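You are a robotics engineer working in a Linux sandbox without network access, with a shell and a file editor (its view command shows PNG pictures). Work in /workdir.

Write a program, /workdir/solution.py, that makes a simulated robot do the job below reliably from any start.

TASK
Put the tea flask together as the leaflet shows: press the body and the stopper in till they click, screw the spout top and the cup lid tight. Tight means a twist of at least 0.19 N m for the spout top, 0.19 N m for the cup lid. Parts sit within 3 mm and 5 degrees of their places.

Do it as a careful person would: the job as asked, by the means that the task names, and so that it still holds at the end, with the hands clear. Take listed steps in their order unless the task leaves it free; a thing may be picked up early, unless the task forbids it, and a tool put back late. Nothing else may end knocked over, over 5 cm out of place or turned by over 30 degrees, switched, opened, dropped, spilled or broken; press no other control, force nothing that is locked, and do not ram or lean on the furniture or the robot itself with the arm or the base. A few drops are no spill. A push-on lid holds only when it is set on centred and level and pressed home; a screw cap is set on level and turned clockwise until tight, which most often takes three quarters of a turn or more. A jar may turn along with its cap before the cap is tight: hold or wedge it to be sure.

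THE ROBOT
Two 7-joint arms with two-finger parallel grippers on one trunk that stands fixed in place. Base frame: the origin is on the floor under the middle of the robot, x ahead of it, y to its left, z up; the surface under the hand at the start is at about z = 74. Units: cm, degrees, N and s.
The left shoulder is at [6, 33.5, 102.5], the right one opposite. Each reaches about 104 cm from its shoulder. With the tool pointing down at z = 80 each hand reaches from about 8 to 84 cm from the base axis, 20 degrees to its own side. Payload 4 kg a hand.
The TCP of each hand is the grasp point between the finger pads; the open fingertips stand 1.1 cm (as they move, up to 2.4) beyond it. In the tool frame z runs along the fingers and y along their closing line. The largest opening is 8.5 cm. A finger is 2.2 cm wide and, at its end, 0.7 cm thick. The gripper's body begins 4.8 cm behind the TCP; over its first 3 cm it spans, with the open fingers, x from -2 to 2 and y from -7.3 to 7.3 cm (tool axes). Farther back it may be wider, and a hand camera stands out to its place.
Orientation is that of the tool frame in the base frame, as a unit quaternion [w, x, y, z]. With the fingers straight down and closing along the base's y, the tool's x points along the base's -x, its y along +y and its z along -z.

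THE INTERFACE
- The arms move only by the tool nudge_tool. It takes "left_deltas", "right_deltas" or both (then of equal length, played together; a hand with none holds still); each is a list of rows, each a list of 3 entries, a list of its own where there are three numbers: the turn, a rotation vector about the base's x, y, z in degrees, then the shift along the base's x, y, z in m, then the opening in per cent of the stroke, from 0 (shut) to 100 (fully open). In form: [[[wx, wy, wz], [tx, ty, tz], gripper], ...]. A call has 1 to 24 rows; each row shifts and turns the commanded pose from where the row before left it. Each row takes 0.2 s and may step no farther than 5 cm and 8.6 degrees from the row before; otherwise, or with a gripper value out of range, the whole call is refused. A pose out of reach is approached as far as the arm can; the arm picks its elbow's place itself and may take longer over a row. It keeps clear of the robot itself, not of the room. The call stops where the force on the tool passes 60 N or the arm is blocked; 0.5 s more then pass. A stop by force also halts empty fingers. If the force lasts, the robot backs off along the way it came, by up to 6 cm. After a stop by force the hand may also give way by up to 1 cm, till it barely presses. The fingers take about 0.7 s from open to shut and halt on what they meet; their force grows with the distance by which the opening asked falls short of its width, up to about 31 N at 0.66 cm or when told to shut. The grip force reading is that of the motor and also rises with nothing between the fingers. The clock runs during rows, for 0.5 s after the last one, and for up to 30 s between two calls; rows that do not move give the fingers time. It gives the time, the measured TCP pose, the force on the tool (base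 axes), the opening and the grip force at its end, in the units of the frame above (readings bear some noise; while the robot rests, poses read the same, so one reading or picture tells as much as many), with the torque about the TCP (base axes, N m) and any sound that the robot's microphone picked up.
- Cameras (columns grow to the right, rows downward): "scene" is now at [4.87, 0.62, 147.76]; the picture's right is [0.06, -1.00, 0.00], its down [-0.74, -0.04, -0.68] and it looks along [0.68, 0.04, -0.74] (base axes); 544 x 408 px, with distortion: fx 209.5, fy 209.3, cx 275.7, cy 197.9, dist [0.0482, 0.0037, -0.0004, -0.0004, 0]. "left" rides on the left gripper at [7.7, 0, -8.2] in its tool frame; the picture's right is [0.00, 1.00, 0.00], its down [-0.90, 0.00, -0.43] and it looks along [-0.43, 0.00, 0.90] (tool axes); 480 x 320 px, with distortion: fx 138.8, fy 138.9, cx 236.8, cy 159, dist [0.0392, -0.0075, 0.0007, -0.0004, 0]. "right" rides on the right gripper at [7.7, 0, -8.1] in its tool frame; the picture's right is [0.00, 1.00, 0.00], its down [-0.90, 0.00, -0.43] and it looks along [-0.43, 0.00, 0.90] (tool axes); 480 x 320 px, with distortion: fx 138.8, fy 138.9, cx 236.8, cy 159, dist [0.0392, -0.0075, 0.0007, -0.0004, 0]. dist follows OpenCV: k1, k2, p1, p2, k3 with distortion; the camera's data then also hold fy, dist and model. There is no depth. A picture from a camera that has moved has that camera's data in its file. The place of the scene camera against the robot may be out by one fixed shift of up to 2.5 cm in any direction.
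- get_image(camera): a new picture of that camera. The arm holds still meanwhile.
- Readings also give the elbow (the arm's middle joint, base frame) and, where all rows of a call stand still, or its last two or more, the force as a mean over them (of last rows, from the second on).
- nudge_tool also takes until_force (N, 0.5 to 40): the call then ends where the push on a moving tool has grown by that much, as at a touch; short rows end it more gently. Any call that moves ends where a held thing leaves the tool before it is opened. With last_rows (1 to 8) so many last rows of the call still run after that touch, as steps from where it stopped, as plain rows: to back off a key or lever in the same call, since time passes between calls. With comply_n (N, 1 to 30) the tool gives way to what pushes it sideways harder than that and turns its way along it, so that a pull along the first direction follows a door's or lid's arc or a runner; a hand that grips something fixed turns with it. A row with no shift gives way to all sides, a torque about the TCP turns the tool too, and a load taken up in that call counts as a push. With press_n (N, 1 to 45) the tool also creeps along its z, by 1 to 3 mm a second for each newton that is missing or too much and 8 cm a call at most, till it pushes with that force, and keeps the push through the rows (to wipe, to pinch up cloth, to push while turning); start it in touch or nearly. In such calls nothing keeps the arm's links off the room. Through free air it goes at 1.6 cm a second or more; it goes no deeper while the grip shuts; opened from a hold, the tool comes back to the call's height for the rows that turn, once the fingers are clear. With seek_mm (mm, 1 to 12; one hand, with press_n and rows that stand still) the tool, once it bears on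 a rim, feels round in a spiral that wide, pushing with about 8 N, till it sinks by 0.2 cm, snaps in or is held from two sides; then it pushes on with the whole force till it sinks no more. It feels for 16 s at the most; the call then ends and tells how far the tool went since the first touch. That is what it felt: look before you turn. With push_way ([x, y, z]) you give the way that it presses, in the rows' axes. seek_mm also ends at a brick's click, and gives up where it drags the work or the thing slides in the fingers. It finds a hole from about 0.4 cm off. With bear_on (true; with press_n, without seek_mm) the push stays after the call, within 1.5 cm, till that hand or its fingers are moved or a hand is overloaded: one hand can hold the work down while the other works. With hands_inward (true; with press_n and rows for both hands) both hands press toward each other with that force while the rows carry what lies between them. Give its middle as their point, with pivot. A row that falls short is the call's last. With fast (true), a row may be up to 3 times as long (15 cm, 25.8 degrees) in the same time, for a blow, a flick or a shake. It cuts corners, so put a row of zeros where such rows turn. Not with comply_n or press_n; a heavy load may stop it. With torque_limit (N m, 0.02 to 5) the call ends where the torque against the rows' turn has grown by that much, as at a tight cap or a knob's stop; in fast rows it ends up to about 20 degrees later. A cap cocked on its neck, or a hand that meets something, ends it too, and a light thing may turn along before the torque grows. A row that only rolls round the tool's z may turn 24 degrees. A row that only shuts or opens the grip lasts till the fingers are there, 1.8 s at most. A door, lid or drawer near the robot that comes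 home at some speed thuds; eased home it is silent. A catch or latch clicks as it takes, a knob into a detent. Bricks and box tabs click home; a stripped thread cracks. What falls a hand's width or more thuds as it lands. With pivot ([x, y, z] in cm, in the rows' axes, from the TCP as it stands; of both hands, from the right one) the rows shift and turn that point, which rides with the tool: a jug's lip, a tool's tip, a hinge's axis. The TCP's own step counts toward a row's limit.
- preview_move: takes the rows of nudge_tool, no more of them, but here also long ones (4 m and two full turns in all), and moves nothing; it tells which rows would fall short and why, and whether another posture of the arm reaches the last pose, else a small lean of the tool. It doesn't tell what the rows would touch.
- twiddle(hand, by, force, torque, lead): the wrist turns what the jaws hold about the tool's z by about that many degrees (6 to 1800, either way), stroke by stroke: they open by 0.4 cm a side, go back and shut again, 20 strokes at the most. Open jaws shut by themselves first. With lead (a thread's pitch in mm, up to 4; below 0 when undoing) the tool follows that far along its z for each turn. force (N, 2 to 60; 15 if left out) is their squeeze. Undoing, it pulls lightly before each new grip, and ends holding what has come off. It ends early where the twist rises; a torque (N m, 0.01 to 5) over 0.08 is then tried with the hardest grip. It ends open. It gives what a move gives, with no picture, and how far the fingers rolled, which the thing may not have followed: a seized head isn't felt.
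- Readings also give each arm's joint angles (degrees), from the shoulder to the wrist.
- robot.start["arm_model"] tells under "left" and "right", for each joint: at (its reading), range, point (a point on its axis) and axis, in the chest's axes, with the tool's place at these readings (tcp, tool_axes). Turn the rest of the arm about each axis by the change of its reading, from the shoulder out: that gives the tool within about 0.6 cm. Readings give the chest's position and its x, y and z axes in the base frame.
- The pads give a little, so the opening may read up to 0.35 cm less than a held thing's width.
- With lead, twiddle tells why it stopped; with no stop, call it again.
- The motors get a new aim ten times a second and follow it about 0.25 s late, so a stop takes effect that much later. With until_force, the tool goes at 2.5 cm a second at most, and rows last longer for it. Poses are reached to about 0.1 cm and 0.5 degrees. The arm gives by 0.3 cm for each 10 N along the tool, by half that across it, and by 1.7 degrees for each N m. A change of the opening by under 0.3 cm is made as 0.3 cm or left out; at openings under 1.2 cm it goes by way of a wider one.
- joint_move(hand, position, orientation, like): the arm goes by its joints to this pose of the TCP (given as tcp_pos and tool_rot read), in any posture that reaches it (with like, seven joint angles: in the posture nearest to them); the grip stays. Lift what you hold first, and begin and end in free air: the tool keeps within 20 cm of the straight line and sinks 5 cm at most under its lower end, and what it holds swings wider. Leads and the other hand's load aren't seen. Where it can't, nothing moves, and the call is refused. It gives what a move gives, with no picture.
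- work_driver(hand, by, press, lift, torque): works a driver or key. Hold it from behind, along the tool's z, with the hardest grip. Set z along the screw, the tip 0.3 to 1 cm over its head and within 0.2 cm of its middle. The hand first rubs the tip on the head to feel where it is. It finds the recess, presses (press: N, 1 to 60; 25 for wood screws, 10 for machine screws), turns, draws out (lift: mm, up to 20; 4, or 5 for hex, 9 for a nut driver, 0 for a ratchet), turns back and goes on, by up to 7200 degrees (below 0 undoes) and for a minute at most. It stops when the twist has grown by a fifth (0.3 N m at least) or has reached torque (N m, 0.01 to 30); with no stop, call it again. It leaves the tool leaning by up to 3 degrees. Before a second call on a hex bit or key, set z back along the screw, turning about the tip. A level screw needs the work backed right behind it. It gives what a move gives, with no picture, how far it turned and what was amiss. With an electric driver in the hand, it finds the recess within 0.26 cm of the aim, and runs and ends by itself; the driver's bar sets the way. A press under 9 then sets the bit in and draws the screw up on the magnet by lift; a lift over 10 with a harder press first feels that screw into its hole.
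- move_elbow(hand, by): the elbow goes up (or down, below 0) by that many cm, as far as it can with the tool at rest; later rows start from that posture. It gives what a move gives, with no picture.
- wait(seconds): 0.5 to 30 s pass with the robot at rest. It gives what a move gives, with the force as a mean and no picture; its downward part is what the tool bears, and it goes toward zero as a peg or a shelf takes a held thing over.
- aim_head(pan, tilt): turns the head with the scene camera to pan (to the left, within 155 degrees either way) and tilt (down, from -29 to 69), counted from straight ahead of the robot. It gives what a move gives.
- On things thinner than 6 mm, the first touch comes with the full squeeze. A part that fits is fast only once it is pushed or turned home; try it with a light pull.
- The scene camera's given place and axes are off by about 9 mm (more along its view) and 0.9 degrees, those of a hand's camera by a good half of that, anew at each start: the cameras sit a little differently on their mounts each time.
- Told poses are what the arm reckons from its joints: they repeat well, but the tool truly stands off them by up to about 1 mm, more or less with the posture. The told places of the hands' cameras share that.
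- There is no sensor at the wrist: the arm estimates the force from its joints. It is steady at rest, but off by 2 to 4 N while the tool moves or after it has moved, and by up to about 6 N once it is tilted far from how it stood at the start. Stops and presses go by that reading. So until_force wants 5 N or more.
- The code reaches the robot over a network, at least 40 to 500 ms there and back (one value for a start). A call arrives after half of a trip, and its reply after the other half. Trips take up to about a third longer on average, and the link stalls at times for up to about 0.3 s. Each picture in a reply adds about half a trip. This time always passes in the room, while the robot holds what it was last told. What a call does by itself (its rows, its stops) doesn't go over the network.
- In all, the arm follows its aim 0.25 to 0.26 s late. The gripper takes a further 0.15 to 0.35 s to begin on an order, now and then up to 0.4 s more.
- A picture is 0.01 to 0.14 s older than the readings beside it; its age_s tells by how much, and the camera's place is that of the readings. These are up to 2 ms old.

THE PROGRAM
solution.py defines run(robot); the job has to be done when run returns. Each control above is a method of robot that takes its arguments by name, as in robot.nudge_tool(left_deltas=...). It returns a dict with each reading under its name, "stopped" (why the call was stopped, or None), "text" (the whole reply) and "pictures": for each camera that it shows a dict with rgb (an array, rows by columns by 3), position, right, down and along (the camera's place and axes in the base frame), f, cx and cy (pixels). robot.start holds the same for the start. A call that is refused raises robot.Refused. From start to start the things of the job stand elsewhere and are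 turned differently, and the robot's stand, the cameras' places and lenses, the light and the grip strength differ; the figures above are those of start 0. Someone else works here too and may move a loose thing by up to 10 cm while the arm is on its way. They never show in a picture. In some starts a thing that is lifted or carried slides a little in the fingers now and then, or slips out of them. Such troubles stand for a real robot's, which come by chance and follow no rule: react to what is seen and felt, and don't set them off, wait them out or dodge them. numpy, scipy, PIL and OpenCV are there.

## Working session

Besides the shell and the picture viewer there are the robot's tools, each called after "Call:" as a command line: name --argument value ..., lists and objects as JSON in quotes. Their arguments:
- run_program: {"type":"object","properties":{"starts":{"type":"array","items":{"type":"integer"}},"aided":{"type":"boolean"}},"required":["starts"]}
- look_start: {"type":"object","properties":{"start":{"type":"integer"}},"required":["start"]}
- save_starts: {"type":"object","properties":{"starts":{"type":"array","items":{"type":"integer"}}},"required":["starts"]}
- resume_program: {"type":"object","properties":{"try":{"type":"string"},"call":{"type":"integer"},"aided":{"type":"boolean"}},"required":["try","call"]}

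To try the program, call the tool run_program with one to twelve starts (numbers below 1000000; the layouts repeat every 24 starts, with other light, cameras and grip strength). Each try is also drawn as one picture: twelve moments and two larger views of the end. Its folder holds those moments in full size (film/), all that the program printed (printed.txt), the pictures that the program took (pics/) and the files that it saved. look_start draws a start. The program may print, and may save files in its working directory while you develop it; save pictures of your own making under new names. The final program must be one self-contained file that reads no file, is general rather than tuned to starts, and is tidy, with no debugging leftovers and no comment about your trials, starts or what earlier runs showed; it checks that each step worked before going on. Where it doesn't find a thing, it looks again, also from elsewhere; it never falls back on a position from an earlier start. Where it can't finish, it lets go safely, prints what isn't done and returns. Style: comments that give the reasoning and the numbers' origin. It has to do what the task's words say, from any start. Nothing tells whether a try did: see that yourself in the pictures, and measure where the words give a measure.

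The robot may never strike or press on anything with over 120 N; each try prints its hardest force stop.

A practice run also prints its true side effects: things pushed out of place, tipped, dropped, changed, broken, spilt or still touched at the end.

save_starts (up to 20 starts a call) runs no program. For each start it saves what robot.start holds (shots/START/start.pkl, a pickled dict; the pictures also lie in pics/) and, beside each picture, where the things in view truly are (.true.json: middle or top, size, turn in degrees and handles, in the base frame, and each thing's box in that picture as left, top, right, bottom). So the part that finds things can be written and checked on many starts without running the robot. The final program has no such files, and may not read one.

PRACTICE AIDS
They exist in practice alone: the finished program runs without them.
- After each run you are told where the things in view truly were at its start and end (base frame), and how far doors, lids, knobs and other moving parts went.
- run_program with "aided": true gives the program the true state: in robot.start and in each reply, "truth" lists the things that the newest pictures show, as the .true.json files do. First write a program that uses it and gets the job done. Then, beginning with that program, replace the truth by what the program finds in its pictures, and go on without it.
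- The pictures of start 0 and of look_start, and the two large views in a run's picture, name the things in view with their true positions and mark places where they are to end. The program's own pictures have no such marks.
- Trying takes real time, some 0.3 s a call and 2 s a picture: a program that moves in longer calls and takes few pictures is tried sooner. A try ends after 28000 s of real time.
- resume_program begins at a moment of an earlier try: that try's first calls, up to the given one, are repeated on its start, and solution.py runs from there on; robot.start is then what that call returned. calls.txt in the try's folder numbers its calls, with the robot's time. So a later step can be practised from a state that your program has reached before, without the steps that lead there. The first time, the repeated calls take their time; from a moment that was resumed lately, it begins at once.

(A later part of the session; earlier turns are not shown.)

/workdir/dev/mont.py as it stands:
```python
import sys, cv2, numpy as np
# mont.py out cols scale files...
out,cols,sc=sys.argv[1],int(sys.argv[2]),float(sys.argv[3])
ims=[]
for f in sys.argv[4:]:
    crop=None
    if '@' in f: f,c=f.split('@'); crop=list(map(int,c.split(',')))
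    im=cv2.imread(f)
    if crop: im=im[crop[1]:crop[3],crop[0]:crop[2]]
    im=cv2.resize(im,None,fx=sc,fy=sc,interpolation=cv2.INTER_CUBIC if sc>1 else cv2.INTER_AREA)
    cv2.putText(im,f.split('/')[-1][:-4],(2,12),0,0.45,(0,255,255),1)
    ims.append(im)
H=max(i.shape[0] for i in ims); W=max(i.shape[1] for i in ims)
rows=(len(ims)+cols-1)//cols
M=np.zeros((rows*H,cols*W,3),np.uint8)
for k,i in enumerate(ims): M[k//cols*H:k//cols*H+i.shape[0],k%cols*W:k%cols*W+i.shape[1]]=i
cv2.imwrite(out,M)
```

Call:
run_program --starts '[1,2,9,10,11,13,14,17,18,20]' --aided true

```text
start 1: the program ran to its end; ended at 238 s after 168 calls; force stops 0; side effects: none; picture: runs/013_start1/film.png
truly, at the start (base frame, cm): flask boot middle [65.0, -23.2, 74.8], turned -161.0 degrees; cork sleeve middle [70.7, -10.2, 76.4], turned 114.0 degrees; carry ring middle [43.3, -5.7, 74.4], turned 65.0 degrees; tea basket middle [48.5, -31.5, 77.0], turned -174.0 degrees; strainer lid middle [62.1, -5.0, 75.0], turned -141.0 degrees; flask body middle [63.6, 13.8, 76.6], turned -61.0 degrees; spout top middle [69.2, -34.3, 76.8], turned 71.0 degrees; stopper middle [61.6, -12.8, 75.0], turned -107.0 degrees; cup lid middle [57.4, -32.3, 76.4], turned 107.0 degrees
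truly, at the end (base frame, cm): flask boot middle [64.8, -23.2, 74.8], turned -161.0 degrees; cork sleeve middle [70.7, -10.2, 76.4], turned 114.0 degrees; carry ring middle [43.3, -5.8, 74.4], turned 64.0 degrees; tea basket middle [48.7, -31.5, 77.0], turned -174.0 degrees; strainer lid middle [62.0, -5.1, 75.0], turned -140.0 degrees; flask body middle [63.3, 13.9, 76.6], turned -151.0 degrees; spout top middle [69.3, -34.2, 76.8], turned 71.0 degrees; stopper middle [61.5, -12.9, 75.0], turned -110.0 degrees; cup lid middle [57.4, -32.3, 76.4], turned 107.0 degrees
ik [-3.  8.  5. 97. -1. 75. 19.] 2.1499015562369032e-14
ik [-1.  8.  5. 97. -1. 75. 16.] 1.0801027727624669e-14
right flask boot [-0.1  0.   1.4] 6.12 [-0. -0. -0.] tilt 0 w 6.12 t 31.3 | [-0.1  0.  -0. ] tilt 0 w 6.12 t 35.7 end tilt 0
right cork sleeve [-0.   0.   2.3] 5.91 [ 0.  0. -0.] tilt 0 w 5.91 t 55.5 | [ 0.  -0.1  0.1] tilt 0 w 5.91 t 59.7 end tilt 0
right carry ring [-0.1  0.   1.8] 5.4 [0.  0.1 0. ] tilt 0 w 5.4 t 80.7 | [ 0.  -0.  -0.1] tilt 0 w 5.4 t 85.2 end tilt 0
right tea basket [ 0.1 -0.   4.4] 4.23 [0.  0.  0.1] tilt 0 w 4.23 t 105.0 | [ 0.  0. -0.] tilt 0 w 4.23 t 110.5 end tilt 0
right strainer lid [-0.   0.   2.5] 1.17 [ 0.1  0.1 -0. ] tilt 1 w 1.17 t 129.0 | [-0.1 -0.  -0. ] tilt 1 w 1.17 t 133.8 end tilt 0
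right spout top [0.1 0.  0.3] 5.49 [-0.1 -0.1 -0.1] tilt 1 w 5.49 t 156.8 | [-0.1 -0.1  0. ] tilt 1 w 5.49 t 161.1 end tilt 0
right stopper [-0.1 -0.   2.4] 2.37 [ 0.1 -0.  -0. ] tilt 1 w 2.37 t 179.9 | [-0. -0. -0.] tilt 1 w 2.37 t 184.3 end tilt 0
right cup lid [0.1 0.1 1.8] 5.49 [ 0.1 -0.1 -0. ] tilt 0 w 5.49 t 203.2 | [ 0.1 -0.1 -0.1] tilt 1 w 5.49 t 207.4 end tilt 0
left flask body [-0.2 -0.1  0. ] 5.16 [-0. -0.  0.] tilt 90 w 5.16 t 225.8 | [-0.1 -0.  -0. ] tilt 90 w 5.16 t 229.9 end tilt 90

start 2: the program ran to its end; ended at 173 s after 130 calls; force stops 0; side effects: none; picture: runs/013_start2/film.png
truly, at the start (base frame, cm): flask boot middle [72.9, 2.5, 74.8], turned 90.0 degrees; cork sleeve middle [47.1, 15.0, 76.4], turned 176.0 degrees; carry ring middle [51.0, 33.6, 74.4], turned 109.0 degrees; tea basket middle [77.0, -19.9, 77.0], turned -64.0 degrees; strainer lid middle [64.6, -8.3, 75.0], turned 34.0 degrees; flask body middle [72.4, 17.4, 76.6], turned 110.0 degrees; spout top middle [57.0, 4.0, 76.8], turned -41.0 degrees; stopper middle [60.0, -33.6, 75.0], turned 36.0 degrees; cup lid middle [64.3, -19.8, 76.4], turned 88.0 degrees
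truly, at the end (base frame, cm): flask boot middle [72.9, 2.5, 74.8], turned 90.0 degrees; cork sleeve middle [47.1, 15.0, 76.4], turned 176.0 degrees; carry ring middle [51.2, 33.5, 74.4], turned 109.0 degrees; tea basket middle [77.0, -19.9, 77.0], turned -64.0 degrees; strainer lid middle [64.7, -8.2, 75.0], turned 34.0 degrees; flask body middle [72.1, 17.4, 76.6], turned -161.0 degrees; spout top middle [57.0, 4.0, 76.8], turned -41.0 degrees; stopper middle [59.9, -33.6, 75.0], turned 44.0 degrees; cup lid middle [64.3, -19.9, 76.4], turned 89.0 degrees
ik [-3.  8.  5. 97. -1. 75. 19.] 2.3080165625749196e-14
ik [-1.  8.  5. 97. -1. 75. 16.] 3.0677549897121817e-14
left cork sleeve [ 0.  -0.   2.4] 5.92 [ 0.1 -0.   0. ] tilt 1 w 5.92 t 26.4 | [ 0.1  0.  -0. ] tilt 1 w 5.92 t 30.3 end tilt 0
left carry ring [-0.  -0.   1.8] 5.39 [ 0.1  0.  -0. ] tilt 0 w 5.39 t 47.0 | [ 0. -0. -0.] tilt 0 w 5.39 t 52.2 end tilt 0
right strainer lid [ 0.  -0.   2.4] 1.16 [ 0.1  0.  -0.1] tilt 1 w 1.16 t 69.3 | [-0.   0.1  0. ] tilt 1 w 1.16 t 73.9 end tilt 0
left spout top [-0.   0.   0.4] 5.39 [ 0.1 -0.  -0.1] tilt 1 w 5.39 t 92.7 | [-0. -0. -0.] tilt 0 w 5.39 t 96.5 end tilt 0
right stopper [-0.1 -0.   2.5] 2.35 [0.1 0.  0. ] tilt 0 w 2.35 t 114.7 | [-0.   0.1  0. ] tilt 1 w 2.35 t 118.5 end tilt 0
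right cup lid [ 0.  -0.   1.7] 5.45 [-0.1 -0.   0. ] tilt 0 w 5.45 t 137.2 | [ 0.  -0.   0.1] tilt 0 w 5.45 t 142.4 end tilt 0
left flask body [-0.1 -0.   0. ] 5.16 [-0.  -0.1  0. ] tilt 90 w 5.16 t 161.2 | [ 0.  0. -0.] tilt 90 w 5.16 t 165.1 end tilt 90

start 9: the program ran to its end; ended at 145 s after 114 calls; force stops 0; side effects: none; picture: runs/013_start9/film.png
truly, at the start (base frame, cm): flask boot middle [72.6, 10.6, 74.8], turned 111.0 degrees; cork sleeve middle [48.8, 4.4, 76.4], turned 136.0 degrees; carry ring middle [75.9, 33.1, 74.4], turned -14.0 degrees; tea basket middle [72.4, -12.0, 77.0], turned 47.0 degrees; strainer lid middle [65.4, -35.1, 75.0], turned -66.0 degrees; flask body middle [60.4, 15.9, 76.6], turned -2.0 degrees; spout top middle [58.9, -3.2, 76.8], turned 135.0 degrees; stopper middle [49.3, -11.7, 75.0], turned -98.0 degrees; cup lid middle [71.0, -1.1, 76.4], turned -45.0 degrees
truly, at the end (base frame, cm): flask boot middle [72.6, 10.6, 74.8], turned 111.0 degrees; cork sleeve middle [48.9, 4.5, 76.4], turned 135.0 degrees; carry ring middle [75.8, 33.1, 74.4], turned -14.0 degrees; tea basket middle [72.4, -12.0, 77.0], turned 47.0 degrees; strainer lid middle [61.2, -34.4, 75.0], turned -74.0 degrees; flask body middle [60.4, 14.6, 76.6], turned -92.0 degrees; spout top middle [59.0, -3.2, 76.8], turned 134.0 degrees; stopper middle [49.3, -11.9, 75.0], turned -99.0 degrees; cup lid middle [71.0, -1.1, 76.4], turned -45.0 degrees
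ik [-3.  8.  5. 97. -1. 75. 19.] 2.268320851413371e-14
ik [-1.  8.  5. 97. -1. 75. 16.] 5.884878354537767e-14
left cork sleeve [-0.1 -0.   2.3] 5.85 [ 0.1  0.  -0. ] tilt 0 w 5.85 t 28.1 | [-0.  0.  0.] tilt 0 w 5.85 t 31.9 end tilt 0
left carry ring [-0.   0.   1.8] 5.4 [0.  0.  0.1] tilt 4 w 5.4 t 50.7 | [-0.1  0.   0.1] tilt 3 w 5.4 t 54.6 end tilt 0
  !  74.8 stopped in row 5 (right hand): the held thing left the tool; the commanded pose is now the measured one ['heard: thud']
right strainer lid [ 0.  -0.1  2.5] 1.2 [0.1 0.  0.1] tilt 1 w 1.2 t 71.1 | [-4.2 -0.5  8. ] tilt 0 w 0.0 t 74.8 end tilt 0
right spout top [ 0.  -0.   0.4] 5.45 [ 0.1 -0.  -0. ] tilt 1 w 5.45 t 91.7 | [ 0.1 -0.   0. ] tilt 1 w 5.45 t 95.4 end tilt 0
right stopper [-0.1 -0.   2.4] 2.4 [-0.  0.  0.] tilt 1 w 2.4 t 112.3 | [-0.1  0.  -0. ] tilt 1 w 2.4 t 116.2 end tilt 0
left flask body [ 0.  -0.1  0.1] 5.15 [ 0.   0.1 -0. ] tilt 90 w 5.15 t 133.8 | [-0.   0.   0.1] tilt 89 w 5.15 t 137.6 end tilt 90

start 10: the program ran to its end; ended at 143 s after 114 calls; force stops 0; side effects: none; picture: runs/013_start10/film.png
truly, at the start (base frame, cm): flask boot middle [74.8, -17.3, 74.8], turned 2.0 degrees; cork sleeve middle [47.9, -19.0, 76.4], turned -108.0 degrees; carry ring middle [75.5, 17.8, 74.4], turned -111.0 degrees; tea basket middle [62.4, 11.4, 77.0], turned -20.0 degrees; strainer lid middle [72.8, 2.4, 75.0], turned -86.0 degrees; flask body middle [55.3, -3.1, 76.6], turned -89.0 degrees; spout top middle [52.8, -31.0, 76.8], turned -31.0 degrees; stopper middle [63.7, -7.8, 75.0], turned -140.0 degrees; cup lid middle [69.9, -33.4, 76.4], turned -91.0 degrees
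truly, at the end (base frame, cm): flask boot middle [74.8, -17.3, 74.8], turned 2.0 degrees; cork sleeve middle [47.8, -19.1, 76.4], turned -106.0 degrees; carry ring middle [75.5, 17.8, 74.4], turned -111.0 degrees; tea basket middle [62.3, 11.4, 77.0], turned -20.0 degrees; strainer lid middle [72.8, 2.4, 75.0], turned -86.0 degrees; flask body middle [55.6, -3.2, 76.6], turned 1.0 degrees; spout top middle [52.9, -30.9, 76.8], turned -31.0 degrees; stopper middle [63.8, -7.8, 75.0], turned -142.0 degrees; cup lid middle [70.0, -33.4, 76.4], turned -92.0 degrees
ik [-3.  8.  5. 97. -1. 75. 19.] 4.161595320943574e-14
ik [-1.  8.  5. 97. -1. 75. 16.] 3.956453864216277e-14
right cork sleeve [-0.1  0.   2.3] 5.88 [0.  0.  0.1] tilt 0 w 5.88 t 27.2 | [ 0.   0.1 -0.1] tilt 0 w 5.88 t 30.9 end tilt 0
left tea basket [-0.1 -0.1  4.5] 4.24 [0.1 0.1 0. ] tilt 0 w 4.24 t 47.8 | [0.  0.1 0. ] tilt 0 w 4.24 t 52.2 end tilt 0
right spout top [0.1 0.  0.4] 5.4 [ 0. -0. -0.] tilt 0 w 5.4 t 68.1 | [-0.1 -0.  -0.1] tilt 0 w 5.4 t 71.7 end tilt 0
right stopper [0.2 0.  2.2] 2.32 [-0. -0. -0.] tilt 0 w 2.32 t 87.2 | [-0.   0.1  0. ] tilt 0 w 2.32 t 90.7 end tilt 0
right cup lid [0.1 0.  1.8] 5.48 [0. 0. 0.] tilt 0 w 5.48 t 106.8 | [ 0.1  0.  -0. ] tilt 1 w 5.48 t 111.9 end tilt 0
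right flask body [0.1 0.  0. ] 5.16 [ 0.   0.  -0.1] tilt 90 w 5.16 t 130.4 | [-0.  -0.1  0.1] tilt 90 w 5.16 t 133.9 end tilt 90

start 11: the program ran to its end; ended at 165 s after 132 calls; force stops 0; side effects: none; picture: runs/013_start11/film.png
truly, at the start (base frame, cm): flask boot middle [51.5, -3.0, 74.8], turned 42.0 degrees; cork sleeve middle [50.8, 19.9, 76.4], turned -174.0 degrees; carry ring middle [74.1, 6.3, 74.4], turned 67.0 degrees; tea basket middle [61.4, 6.0, 77.0], turned 153.0 degrees; strainer lid middle [66.8, -32.8, 75.0], turned -161.0 degrees; flask body middle [72.5, 26.1, 76.6], turned -165.0 degrees; spout top middle [63.9, -4.4, 76.8], turned 135.0 degrees; stopper middle [64.0, -16.0, 75.0], turned -9.0 degrees; cup lid middle [72.2, -9.5, 76.4], turned 177.0 degrees
truly, at the end (base frame, cm): flask boot middle [51.5, -3.0, 74.8], turned 43.0 degrees; cork sleeve middle [50.9, 20.0, 76.4], turned -173.0 degrees; carry ring middle [74.1, 6.3, 74.4], turned 67.0 degrees; tea basket middle [61.3, 6.0, 77.0], turned 153.0 degrees; strainer lid middle [66.8, -32.8, 75.0], turned -161.0 degrees; flask body middle [72.3, 26.7, 76.6], turned 105.0 degrees; spout top middle [63.9, -4.3, 76.8], turned 134.0 degrees; stopper middle [64.0, -16.0, 75.0], turned -7.0 degrees; cup lid middle [72.2, -9.5, 76.4], turned 177.0 degrees
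ik [-3.  8.  5. 97. -1. 75. 19.] 6.259444133536545e-14
ik [-1.  8.  5. 97. -1. 75. 16.] 2.496770111748868e-14
right flask boot [0.  0.  1.4] 6.12 [-0.  -0.1  0.5] tilt 1 w 6.12 t 27.2 | [-0.1  0.   0.4] tilt 1 w 6.12 t 31.0 end tilt 0
left cork sleeve [0.1 0.1 2.3] 5.92 [ 0. -0.  0.] tilt 0 w 5.92 t 48.3 | [-0.  -0.1  0. ] tilt 0 w 5.92 t 52.1 end tilt 0
left tea basket [ 0.  -0.   4.4] 4.24 [0. 0. 0.] tilt 0 w 4.24 t 68.3 | [-0.1  0.1  0.1] tilt 0 w 4.24 t 71.8 end tilt 0
right strainer lid [-0.   0.   2.5] 1.16 [ 0.  -0.   0.1] tilt 0 w 1.16 t 88.6 | [-0.  -0.1 -0. ] tilt 0 w 1.16 t 92.2 end tilt 0
right spout top [0.1 0.  0.4] 5.48 [ 0. -0. -0.] tilt 1 w 5.48 t 108.8 | [-0.1 -0.   0.1] tilt 0 w 5.48 t 113.1 end tilt 0
right stopper [0.1 0.  2.4] 2.4 [ 0.  0. -0.] tilt 1 w 2.4 t 133.0 | [ 0.   0.  -0.1] tilt 0 w 2.4 t 136.8 end tilt 0
left flask body [-0.1  0.1  0.1] 5.16 [ 0. -0. -0.] tilt 90 w 5.16 t 153.8 | [-0.  -0.   0.1] tilt 90 w 5.12 t 157.3 end tilt 90

start 13: the program ran to its end; ended at 174 s after 150 calls; force stops 0; side effects: none; picture: runs/013_start13/film.png
truly, at the start (base frame, cm): flask boot middle [59.6, -11.3, 74.8], turned 121.0 degrees; cork sleeve middle [56.5, 2.3, 76.4], turned -115.0 degrees; carry ring middle [46.8, 15.5, 74.4], turned -161.0 degrees; tea basket middle [42.5, 1.9, 77.0], turned -71.0 degrees; strainer lid middle [72.2, 7.7, 75.0], turned -78.0 degrees; flask body middle [71.3, 29.4, 76.6], turned -9.0 degrees; spout top middle [64.7, 19.4, 76.8], turned 160.0 degrees; stopper middle [62.2, -36.0, 75.0], turned -180.0 degrees; cup lid middle [71.1, -22.7, 76.4], turned -171.0 degrees; leaflet middle [90.3, -4.4, 87.3], turned -90.0 degrees
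truly, at the end (base frame, cm): flask boot middle [59.7, -11.3, 74.8], turned 122.0 degrees; cork sleeve middle [56.6, 2.3, 76.4], turned -115.0 degrees; carry ring middle [46.9, 15.4, 74.4], turned -161.0 degrees; tea basket middle [42.5, 1.8, 77.0], turned -72.0 degrees; strainer lid middle [72.2, 7.7, 75.0], turned -78.0 degrees; flask body middle [71.7, 29.3, 76.6], turned 81.0 degrees; spout top middle [64.8, 19.4, 76.8], turned 160.0 degrees; stopper middle [62.2, -36.0, 75.0], turned -179.0 degrees; cup lid middle [71.2, -22.9, 76.4], turned -171.0 degrees
ik [-3.  8.  5. 97. -1. 75. 19.] 3.275319107998065e-14
ik [-1.  8.  5. 97. -1. 75. 16.] 3.9585680825331794e-14
right flask boot [0.2 0.  1.3] 6.13 [-0.1  0.  -0.1] tilt 0 w 6.13 t 24.4 | [-0.  0.  0.] tilt 0 w 6.13 t 27.7 end tilt 0
left cork sleeve [0.  0.  2.4] 5.89 [ 0.1 -0.  -0. ] tilt 1 w 5.89 t 44.9 | [ 0.1  0.  -0. ] tilt 0 w 5.89 t 48.4 end tilt 0
left carry ring [0.  0.1 1.8] 5.4 [-0.1 -0.  -0. ] tilt 0 w 5.4 t 65.0 | [-0.  0. -0.] tilt 0 w 5.4 t 68.4 end tilt 0
left tea basket [0.1 0.  4.4] 4.21 [-0.1  0.   0. ] tilt 0 w 4.21 t 82.9 | [-0.   0.   0.1] tilt 1 w 4.21 t 86.2 end tilt 0
left spout top [0.  0.  0.4] 5.48 [ 0.1 -0.  -0. ] tilt 0 w 5.48 t 100.2 | [-0.  0. -0.] tilt 0 w 5.48 t 104.1 end tilt 0
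right stopper [ 0.  -0.   2.4] 2.4 [ 0.   0.1 -0.1] tilt 2 w 2.4 t 120.7 | [ 0.1  0.1 -0. ] tilt 2 w 2.4 t 125.4 end tilt 0
right cup lid [ 0.1 -0.   1.7] 5.48 [0. 0. 0.] tilt 1 w 5.48 t 142.5 | [0.1 0.1 0.1] tilt 0 w 5.48 t 146.0 end tilt 0
  ! grip 160.6 stopped in row 2 (left hand): the held thing left the tool; the commanded pose is now the measured one []
left flask body [0.3 0.1 0.1] 5.08 [ 0.1 -0.1 -0.1] tilt 90 w 5.08 t 161.8 | [ 0.1 -0.  -0.1] tilt 90 w 5.08 t 166.5 end tilt 90

start 14: the program ran to its end; ended at 177 s after 150 calls; force stops 0; side effects: none; picture: runs/013_start14/film.png
truly, at the start (base frame, cm): flask boot middle [70.1, -7.9, 74.8], turned -164.0 degrees; cork sleeve middle [58.3, 4.0, 76.4], turned 136.0 degrees; carry ring middle [60.8, 28.4, 74.4], turned -128.0 degrees; tea basket middle [43.2, -20.3, 77.0], turned -173.0 degrees; strainer lid middle [60.2, -17.8, 75.0], turned 42.0 degrees; flask body middle [44.7, -1.3, 76.6], turned -98.0 degrees; spout top middle [57.5, -6.2, 76.8], turned 172.0 degrees; stopper middle [53.1, -20.4, 75.0], turned -102.0 degrees; cup lid middle [61.5, -27.3, 76.4], turned -143.0 degrees
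truly, at the end (base frame, cm): flask boot middle [70.1, -7.9, 74.8], turned -164.0 degrees; cork sleeve middle [53.9, 0.4, 76.9], turned -151.0 degrees; carry ring middle [60.7, 28.5, 74.4], turned -128.0 degrees; tea basket middle [43.1, -20.4, 77.0], turned -173.0 degrees; strainer lid middle [60.2, -17.9, 75.0], turned 40.0 degrees; flask body middle [44.4, -1.3, 76.6], turned 172.0 degrees; spout top middle [57.3, -6.2, 76.8], turned 174.0 degrees; stopper middle [53.1, -20.3, 75.0], turned -101.0 degrees; cup lid middle [61.5, -27.4, 76.4], turned -141.0 degrees
ik [-3.  8.  5. 97. -1. 75. 19.] 3.1190872162646545e-14
ik [-1.  8.  5. 97. -1. 75. 16.] 2.4059800053517585e-14
MOVED cork sleeve [58.3, 4.0, 76.4] [54.0, 0.3, 76.4] 19.5
  !  24.9 stopped in row 2 (left hand): the held thing left the tool; the commanded pose is now the measured one []
left cork sleeve [-0.4 -0.4  2. ] 7.64 [-0.1  0.1  4.7] tilt 0 w 4.44 t 24.9 | [-0.5 -0.1  8.3] tilt 0 w 0.0 t 28.5 end tilt 0
left carry ring [ 0.  -0.   1.8] 5.4 [ 0.1  0.  -0. ] tilt 0 w 5.4 t 50.3 | [ 0.  -0.1 -0.1] tilt 0 w 5.4 t 53.5 end tilt 0
right tea basket [-0.   0.   4.5] 4.16 [-0.   0.1  0.1] tilt 0 w 4.16 t 67.5 | [-0.   0.1  0. ] tilt 0 w 4.16 t 71.0 end tilt 0
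right strainer lid [-0.   0.1  2.4] 1.2 [0.  0.  0.1] tilt 1 w 1.2 t 84.4 | [ 0.  0. -0.] tilt 1 w 1.2 t 88.3 end tilt 0
right spout top [-0.3  0.1  0.5] 5.4 [ 0.  0. -0.] tilt 1 w 5.4 t 105.9 | [ 0.  0. -0.] tilt 1 w 5.4 t 110.6 end tilt 0
right stopper [0.  0.1 2.4] 2.4 [-0.  0.  0.] tilt 0 w 2.4 t 127.7 | [ 0. -0. -0.] tilt 0 w 2.4 t 131.7 end tilt 0
right cup lid [0.  0.1 1.8] 5.44 [ 0.  0. -0.] tilt 0 w 5.44 t 146.8 | [0.1 0.  0. ] tilt 0 w 5.44 t 149.9 end tilt 0
right flask body [-0.1  0.1  0.1] 5.16 [-0.1  0.   0. ] tilt 90 w 5.16 t 166.2 | [ 0. -0.  0.] tilt 89 w 5.16 t 169.6 end tilt 90

start 17: the program ran to its end; ended at 166 s after 131 calls; force stops 0; side effects: none; picture: runs/013_start17/film.png
truly, at the start (base frame, cm): flask boot middle [66.4, -20.5, 74.8], turned 70.0 degrees; cork sleeve middle [71.5, 2.9, 76.4], turned 156.0 degrees; carry ring middle [54.4, 6.9, 74.4], turned -106.0 degrees; tea basket middle [58.7, -9.9, 77.0], turned -130.0 degrees; strainer lid middle [46.7, -22.9, 75.0], turned -53.0 degrees; flask body middle [54.1, 30.2, 76.6], turned 18.0 degrees; spout top middle [69.8, -10.8, 76.8], turned 66.0 degrees; stopper middle [75.4, -21.1, 75.0], turned 75.0 degrees; cup lid middle [74.3, -32.8, 76.4], turned -177.0 degrees
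truly, at the end (base frame, cm): flask boot middle [66.4, -20.5, 74.8], turned 69.0 degrees; cork sleeve middle [71.5, 2.9, 76.4], turned 156.0 degrees; carry ring middle [54.4, 7.0, 74.4], turned -106.0 degrees; tea basket middle [64.1, -5.6, 77.0], turned -146.0 degrees; strainer lid middle [46.7, -22.9, 75.0], turned -55.0 degrees; flask body middle [54.3, 29.8, 76.6], turned -73.0 degrees; spout top middle [69.9, -10.8, 76.8], turned 66.0 degrees; stopper middle [75.4, -21.1, 75.0], turned 75.0 degrees; cup lid middle [74.3, -32.7, 76.4], turned -177.0 degrees
ik [-3.  8.  5. 97. -1. 75. 19.] 5.03368622241061e-14
ik [-1.  8.  5. 97. -1. 75. 16.] 1.0687308151914769e-14
right flask boot [ 0.  -0.1  1.4] 6.09 [-0.  0.  0.] tilt 0 w 6.09 t 28.4 | [-0.   0.   0.1] tilt 0 w 6.09 t 31.9 end tilt 0
left carry ring [-0.  -0.   1.8] 5.41 [ 0. -0. -0.] tilt 0 w 5.41 t 49.2 | [-0.  -0.1 -0.1] tilt 0 w 5.41 t 53.1 end tilt 0
MOVED tea basket [58.7, -9.9, 77.0] [64.0, -5.6, 77.0] 66.2
right tea basket [ 0.1 -0.1  4.5] 4.17 [-0.   0.   0.1] tilt 0 w 4.17 t 71.8 | [0.  0.1 0. ] tilt 0 w 4.17 t 76.3 end tilt 0
right strainer lid [-0.  -0.   2.4] 1.21 [-0.  0. -0.] tilt 1 w 1.21 t 93.4 | [-0.  0.  0.] tilt 1 w 1.21 t 96.9 end tilt 0
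right spout top [ 0.1 -0.1  0.3] 5.47 [-0.   0.1 -0.1] tilt 0 w 5.47 t 113.0 | [-0.   0.1  0. ] tilt 0 w 5.47 t 116.6 end tilt 0
right cup lid [-0.  -0.   1.8] 5.47 [-0. -0. -0.] tilt 1 w 5.47 t 134.0 | [-0.  0. -0.] tilt 0 w 5.47 t 137.7 end tilt 0
left flask body [ 0.1 -0.   0. ] 5.17 [ 0.1  0.  -0. ] tilt 90 w 5.17 t 153.3 | [-0.  0.  0.] tilt 90 w 5.17 t 158.4 end tilt 90

start 18: the program ran to its end; ended at 205 s after 150 calls; force stops 0; side effects: none; picture: runs/013_start18/film.png
truly, at the start (base frame, cm): flask boot middle [71.9, -1.0, 74.8], turned 33.0 degrees; cork sleeve middle [59.4, 17.2, 76.4], turned -167.0 degrees; carry ring middle [70.6, 16.4, 74.4], turned -91.0 degrees; tea basket middle [63.2, -2.3, 77.0], turned -116.0 degrees; strainer lid middle [46.0, 16.1, 75.0], turned 36.0 degrees; flask body middle [69.6, 29.2, 76.6], turned -75.0 degrees; spout top middle [52.1, -12.7, 76.8], turned -90.0 degrees; stopper middle [70.5, -32.4, 75.0], turned -179.0 degrees; cup lid middle [62.7, -17.1, 76.4], turned -69.0 degrees
truly, at the end (base frame, cm): flask boot middle [71.9, -1.0, 74.8], turned 33.0 degrees; cork sleeve middle [59.6, 17.0, 76.4], turned -164.0 degrees; carry ring middle [70.8, 16.4, 74.4], turned -81.0 degrees; tea basket middle [63.2, -2.3, 77.0], turned -117.0 degrees; strainer lid middle [45.9, 16.1, 75.0], turned 28.0 degrees; flask body middle [69.2, 29.2, 76.6], turned -165.0 degrees; spout top middle [52.1, -12.7, 76.8], turned -91.0 degrees; stopper middle [58.1, -17.3, 75.2], turned 116.0 degrees; cup lid middle [62.7, -17.0, 76.4], turned -69.0 degrees
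ik [-3.  8.  5. 97. -1. 75. 19.] 1.958321482354173e-14
ik [-1.  8.  5. 97. -1. 75. 16.] 3.761000801167584e-14
  !  32.1 stopped in row 5 (left hand): the held thing left the tool; the commanded pose is now the measured one []
  !  33.2 stopped in row 1 (left hand): the held thing left the tool; the commanded pose is now the measured one []
left cork sleeve [-0.1  0.   2.3] 5.88 [0.1 0.1 0.5] tilt 1 w 5.88 t 27.0 | [0.3 0.  8.1] tilt 0 w 3.8 t 32.1 end tilt 0
left carry ring [ 0.  -0.1  1.8] 5.41 [ 0.1  0.1 -0.1] tilt 1 w 5.33 t 50.1 | [ 0.1  0.1 -0.1] tilt 3 w 5.33 t 54.3 end tilt 0
right tea basket [ 0.  -0.   4.4] 4.16 [-0.  -0.   0.1] tilt 1 w 4.16 t 73.5 | [-0.  -0.   0.1] tilt 0 w 4.16 t 78.9 end tilt 0
left strainer lid [0.  0.1 2.5] 1.2 [-0.   0.   0.1] tilt 1 w 1.2 t 97.3 | [-0.  -0.1 -0. ] tilt 1 w 1.2 t 101.5 end tilt 0
right spout top [0.1 0.  0.4] 5.49 [ 0.  -0.1  0.1] tilt 1 w 5.49 t 120.5 | [-0.  0.  0.] tilt 1 w 5.49 t 124.5 end tilt 0
  !  144.7 stopped in row 5 (right hand): the held thing left the tool; the commanded pose is now the measured one ['heard: thud']
right stopper [-0.3  0.   1.7] 2.55 [ 0.1 -0.  -0.1] tilt 57 w 2.55 t 142.6 | [-11.8 -15.4   8.4] tilt 90 w 0.0 t 146.6 end tilt 90
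right cup lid [ 0.  -0.1  1.8] 5.49 [ 0.   0.  -0.1] tilt 1 w 5.49 t 166.6 | [ 0.   0.1 -0. ] tilt 1 w 5.49 t 171.4 end tilt 0
left flask body [-0.2 -0.   0.1] 5.15 [ 0. -0.  0.] tilt 90 w 5.15 t 191.7 | [ 0.  0. -0.] tilt 90 w 5.15 t 196.5 end tilt 90

start 20: the program ran to its end; ended at 201 s after 150 calls; force stops 0; side effects: none; picture: runs/013_start20/film.png
truly, at the start (base frame, cm): flask boot middle [60.3, -8.7, 74.8], turned 91.0 degrees; cork sleeve middle [68.8, 14.3, 76.4], turned 28.0 degrees; carry ring middle [56.3, 24.5, 74.4], turned -5.0 degrees; tea basket middle [52.4, -22.0, 77.0], turned 159.0 degrees; strainer lid middle [40.9, 2.8, 75.0], turned 129.0 degrees; flask body middle [70.3, 31.4, 76.6], turned -85.0 degrees; spout top middle [56.4, -0.3, 76.8], turned -77.0 degrees; stopper middle [59.8, -27.8, 75.0], turned -63.0 degrees; cup lid middle [73.9, -8.6, 76.4], turned -48.0 degrees
truly, at the end (base frame, cm): flask boot middle [60.3, -8.7, 74.8], turned 91.0 degrees; cork sleeve middle [68.7, 14.4, 76.4], turned 28.0 degrees; carry ring middle [56.4, 24.6, 74.4], turned -5.0 degrees; tea basket middle [52.6, -21.7, 77.0], turned 160.0 degrees; strainer lid middle [40.9, 2.9, 75.0], turned 126.0 degrees; flask body middle [70.8, 31.5, 76.6], turned 5.0 degrees; spout top middle [56.4, -0.3, 76.8], turned -77.0 degrees; stopper middle [59.7, -27.8, 75.0], turned -68.0 degrees; cup lid middle [73.9, -8.6, 76.4], turned -48.0 degrees
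ik [-3.  8.  5. 97. -1. 75. 19.] 2.9361877739170213e-14
ik [-1.  8.  5. 97. -1. 75. 16.] 3.749575763366408e-14
right flask boot [-0.1  0.   1.4] 6.2 [ 0.1 -0.1 -0.1] tilt 1 w 6.2 t 28.3 | [ 0.1 -0.  -0.1] tilt 1 w 6.2 t 31.9 end tilt 0
left cork sleeve [-0.  -0.1  2.3] 5.92 [ 0.  0. -0.] tilt 0 w 5.92 t 48.8 | [-0.   0.1 -0.1] tilt 0 w 5.92 t 53.9 end tilt 0
left carry ring [ 0.  -0.   1.7] 5.39 [ 0.1 -0.  -0. ] tilt 1 w 5.39 t 72.5 | [ 0.  -0.  -0.1] tilt 0 w 5.39 t 77.6 end tilt 0
right tea basket [ 0.  -0.   4.3] 4.16 [ 0.  -0.   0.1] tilt 1 w 4.16 t 94.4 | [0.  0.  0.1] tilt 1 w 4.16 t 98.8 end tilt 0
left strainer lid [-0.   0.   2.5] 1.17 [-0.  -0.   0.1] tilt 0 w 1.17 t 117.8 | [ 0. -0. -0.] tilt 0 w 1.17 t 122.9 end tilt 0
right spout top [ 0.  -0.   0.5] 5.48 [ 0.1 -0.  -0. ] tilt 0 w 5.48 t 141.6 | [-0. -0. -0.] tilt 0 w 5.48 t 145.4 end tilt 0
right stopper [-0.1 -0.1  2.4] 2.35 [ 0.1  0.  -0. ] tilt 0 w 2.35 t 165.1 | [0.  0.  0.1] tilt 0 w 2.31 t 169.1 end tilt 0
left flask body [-0.1 -0.1 -0.1] 5.17 [-0.   0.  -0.1] tilt 91 w 5.17 t 187.3 | [-0.   0.1 -0.1] tilt 90 w 5.17 t 192.3 end tilt 90
```

```bash
cd /workdir; cat > dev/data.py <<'E'
import json,glob,numpy as np,cv2
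def loadpic(f):
    d=json.load(open(f[:-4]+'.json')); d={k:(np.array(v,float) if isinstance(v,list) else v) for k,v in d.items()}
    d['rgb']=cv2.imread(f)[:,:,::-1].copy(); d['file']=f; return d
def loadrun(run):
    log=json.load(open(run+'/log.json')); fs=sorted(glob.glob(run+'/pics/*.png'))[3:]
    assert len(fs)==len(log),(len(fs),len(log))
    for l,f in zip(log,fs): l['file']=f; l['T']={t['name']:t for t in l['truth']}
    return log
E
python3 - <<'E'
import sys,os; sys.path.insert(0,'dev')
from data import *
F=[]
for s in (2,10,18):
    L=loadrun(f'runs/013_start{s}'); F+=[l['file'] for l in L if l['tag']=='survey']
L=loadrun('runs/013_start18'); F+=[l['file'] for l in L if l['tag'] in('stopper low','stopper gripped','stopper carried')]
print([(l['tag'],l['T']['stopper']['centre'],l['T']['stopper']['tilt'],l['right_tcp_pos']) for l in L if l['tag'].startswith('stopper') and 'stopper' in l['T']])
os.system('python3 dev/mont.py tmp/a.png 3 1.0 '+' '.join(f+('@0,40,544,360' if 'scene' in f else '') for f in F))
E
```

```text
Traceback (most recent call last):
  File "<stdin>", line 7, in <module>
KeyError: 'right_tcp_pos'
```

View /workdir/tmp/a.png

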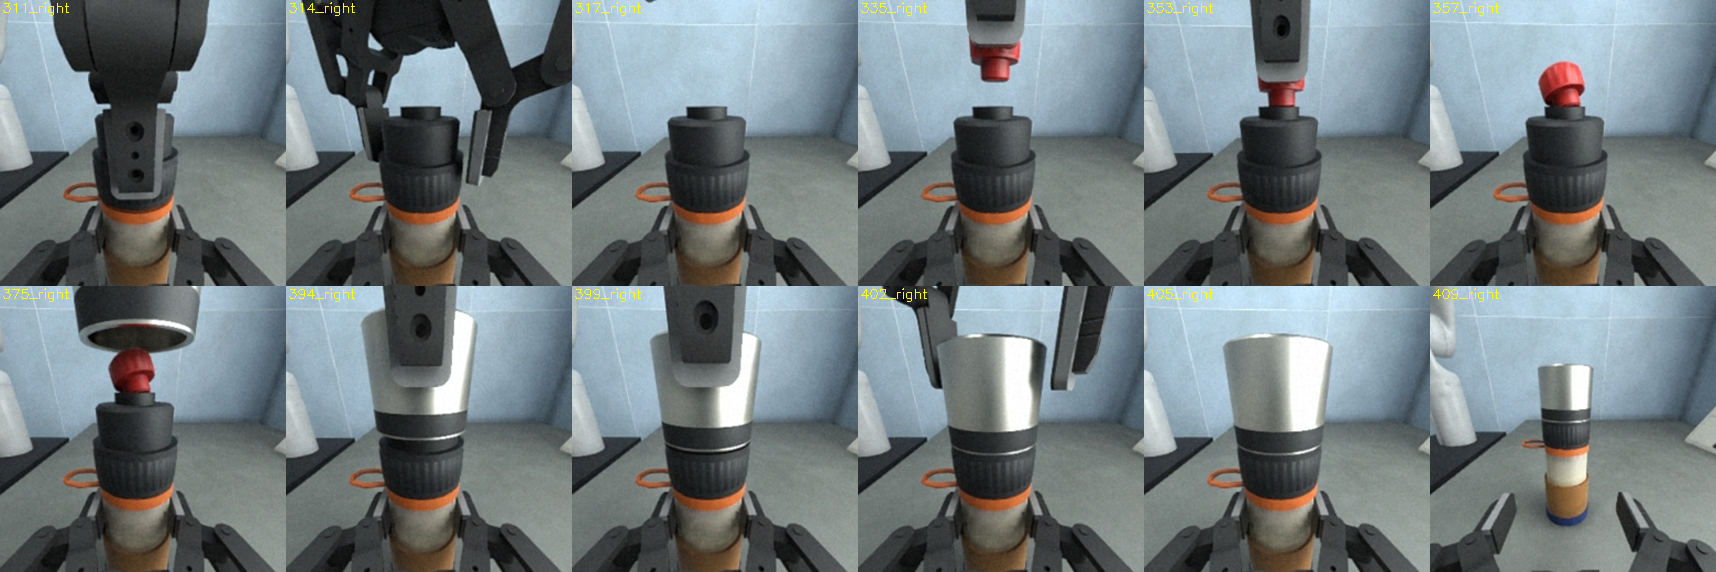

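```bash
cd /workdir; ls; ls dev runs; cat dev/kin.py dev/exp_base.py
```

```text
dev
pics
runs
shots
solution.py
start0
tmp
dev:
brief.py
cam.py
data.py
exp3.py
exp4.py
exp5.py
exp6.py
exp_base.py
kin.py
mont.py

runs:
002_start1
004_start5
005_start5
006_start5
007_start5
008_start4
008_start7
009_start7
010_start7
011_start7
012_start7
013_start1
013_start10
013_start11
013_start13
013_start14
013_start17
013_start18
013_start2
013_start20
013_start9
import numpy as np
from scipy.spatial.transform import Rotation as Ro
def q2R(q): return Ro.from_quat([q[1],q[2],q[3],q[0]]).as_matrix()
def R2q(R):
    x,y,z,w=Ro.from_matrix(R).as_quat(); return [float(w),float(x),float(y),float(z)]
def frame(z,x):
    z=np.array(z,float); z/=np.linalg.norm(z); x=np.array(x,float); x-=z*(x@z); x/=np.linalg.norm(x)
    return np.column_stack([x,np.cross(z,x),z])
def rot(a,t):
    K=np.array([[0,-a[2],a[1]],[a[2],0,-a[0]],[-a[1],a[0],0]]); return np.eye(3)+np.sin(t)*K+(1-np.cos(t))*K@K
class Arm:
    def __init__(s,start,hand):
        m=start['arm_model'][hand]; C=np.array(start['chest axes']).T; c=np.array(start['chest position'])
        s.at=np.array(m['at']); s.rng=np.array(m['range']); s.pt=np.array(m['point'])@C.T+c
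        s.ax=np.array(m['axis'])@C.T; s.ax/=np.linalg.norm(s.ax,axis=1)[:,None]
        s.tcp=C@np.array(m['tcp'])+c; s.R=C@np.array(m['tool_axes']).T
    def fk(s,q):
        R=np.eye(3); t=np.zeros(3); P=[];A=[]
        for i in range(7):
            P.append(R@s.pt[i]+t); A.append(R@s.ax[i])
            Ri=rot(s.ax[i],np.radians(q[i]-s.at[i])); t=t+R@(s.pt[i]-Ri@s.pt[i]); R=R@Ri
        return R@s.tcp+t,R@s.R,np.array(P),np.array(A)
    def ik(s,p,R,q,it=100):
        q=np.array(q,float)
        for k in range(it):
            pp,RR,P,A=s.fk(q)
            e=np.r_[p-pp,30*Ro.from_matrix(R@RR.T).as_rotvec()]
            J=np.vstack([np.cross(A,pp-P).T,30*A.T])
            Ji=J.T@np.linalg.inv(J@J.T+4*np.eye(6))
            mid=s.rng.mean(1); half=(s.rng[:,1]-s.rng[:,0])/2
            u=(q-mid)/half
            n=-0.3*u**5*(k<it-10)
            dq=Ji@e+(np.eye(7)-np.linalg.pinv(J)@J)@n
            dq*=min(1,0.3/np.abs(dq).max())
            q=np.clip(q+np.degrees(dq),s.rng[:,0],s.rng[:,1])
        return q,np.linalg.norm(e)
class X:
    def __init__(s,robot):
        s.robot=robot; s.r=robot.start
        s.arms={h:Arm(robot.start,h) for h in ('left','right')} if 'arm_model' in robot.start else None
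        s.g={h:(100 if s.r[h+'_finger_force']<5 else 0) for h in ('left','right')}
        s.cmd={h:s.pose(h) for h in ('left','right')}
        s.T={t['name']:t for t in robot.start.get('truth',[])}
    def upd(s,r):
        s.r=r
    def short(s,hand,tag=''):
        r=s.r; p,R=s.pose(hand); e=Ro.from_matrix(R@s.cmd[hand][1].T).as_rotvec(degrees=True)
        print(tag,hand[0],r['t'],r['stopped'] or '',r[hand+'_tcp_pos'],'err',(p-s.cmd[hand][0]).round(2),e.round(1),'F',r[hand+'_force'],'T',r[hand+'_ft_torque'],'w',r[hand+'_grip_width'],r[hand+'_finger_force'],'el',np.round(r[hand+'_elbow']),[l for l in r['text'].split('\n') if l!=r['stopped'] and not l.startswith(('t:','left_','right_','chest','head','left joints allow','right joints allow','hardest','stops so'))] or '')
    def pose(s,hand): return np.array(s.r[hand+'_tcp_pos']),q2R(s.r[hand+'_tool_rot'])
    def go(s,hand,p,R=None,g=None,step=4,tag='',settle=0,**kw):
        if g is not None: s.g[hand]=g
        if R is None: R=s.cmd[hand][1]
        s.cmd[hand]=(np.array(p,float),R)
        for k in range(1+settle):
            p0,R0=s.pose(hand)
            w=Ro.from_matrix(R@R0.T).as_rotvec(degrees=True); d=np.array(p)-p0
            if k and np.linalg.norm(d)<0.03 and np.linalg.norm(w)<0.2: break
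            n=int(max(1,np.ceil(np.linalg.norm(w)/8),np.ceil(np.linalg.norm(d)/step)))
            rows=[[list(w/n),list(d/n/100),s.g[hand]]]*n
            for i in range(0,n,24):
                s.r=s.robot.nudge_tool(**{hand+'_deltas':rows[i:i+24]},**kw)
                if s.r['stopped']: break
            s.short(hand,tag)
    def rel(s,hand,d,n=1,w=(0,0,0),tag='rel',**kw):
        s.r=s.robot.nudge_tool(**{hand+'_deltas':[[list(np.array(w)/n),list(np.array(d)/100/n),s.g[hand]]]*n},**kw); s.short(hand,tag)
    def grip(s,hand,cm):
        s.g[hand]=g=min(100,cm/8.5*100)
        s.r=s.robot.nudge_tool(**{hand+'_deltas':[[[0,0,0],[0,0,0],g]]*2}); s.short(hand,'grip')
    def jm(s,hand,p,R,q0=[20,40,0,70,0,60,0]):
        q,e=s.arms[hand].ik(np.array(p,float),R,q0)
        print('ik',q.round(),e)
        s.r=s.robot.joint_move(hand=hand,position=list(map(float,p)),orientation=R2q(R),like=list(q))
        s.cmd[hand]=(np.array(p,float),R)
        s.short(hand)
    def pic(s,cam,show=()):
        r=s.robot.get_image(camera=cam)
        for t in r.get('truth',[]): s.T[t['name']]=t
        for n in show: print('   truth',n,s.T[n]['centre'],s.T[n]['tilt'],s.T[n]['yaw'],s.T[n]['foot_top_z'])
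        return r
def down(yaw,tilt=0):
    c,sn=np.cos(np.radians(yaw)),np.sin(np.radians(yaw)); t=np.radians(tilt)
    return frame([c*np.sin(t),sn*np.sin(t),-np.cos(t)],[c*np.cos(t),sn*np.cos(t),np.sin(t)])
def uv(yaw): return np.array([np.cos(np.radians(yaw)),np.sin(np.radians(yaw)),0])
def tip(w): return 1.1+np.sqrt(5.75**2-(w/2-0.55)**2)-4.4
```

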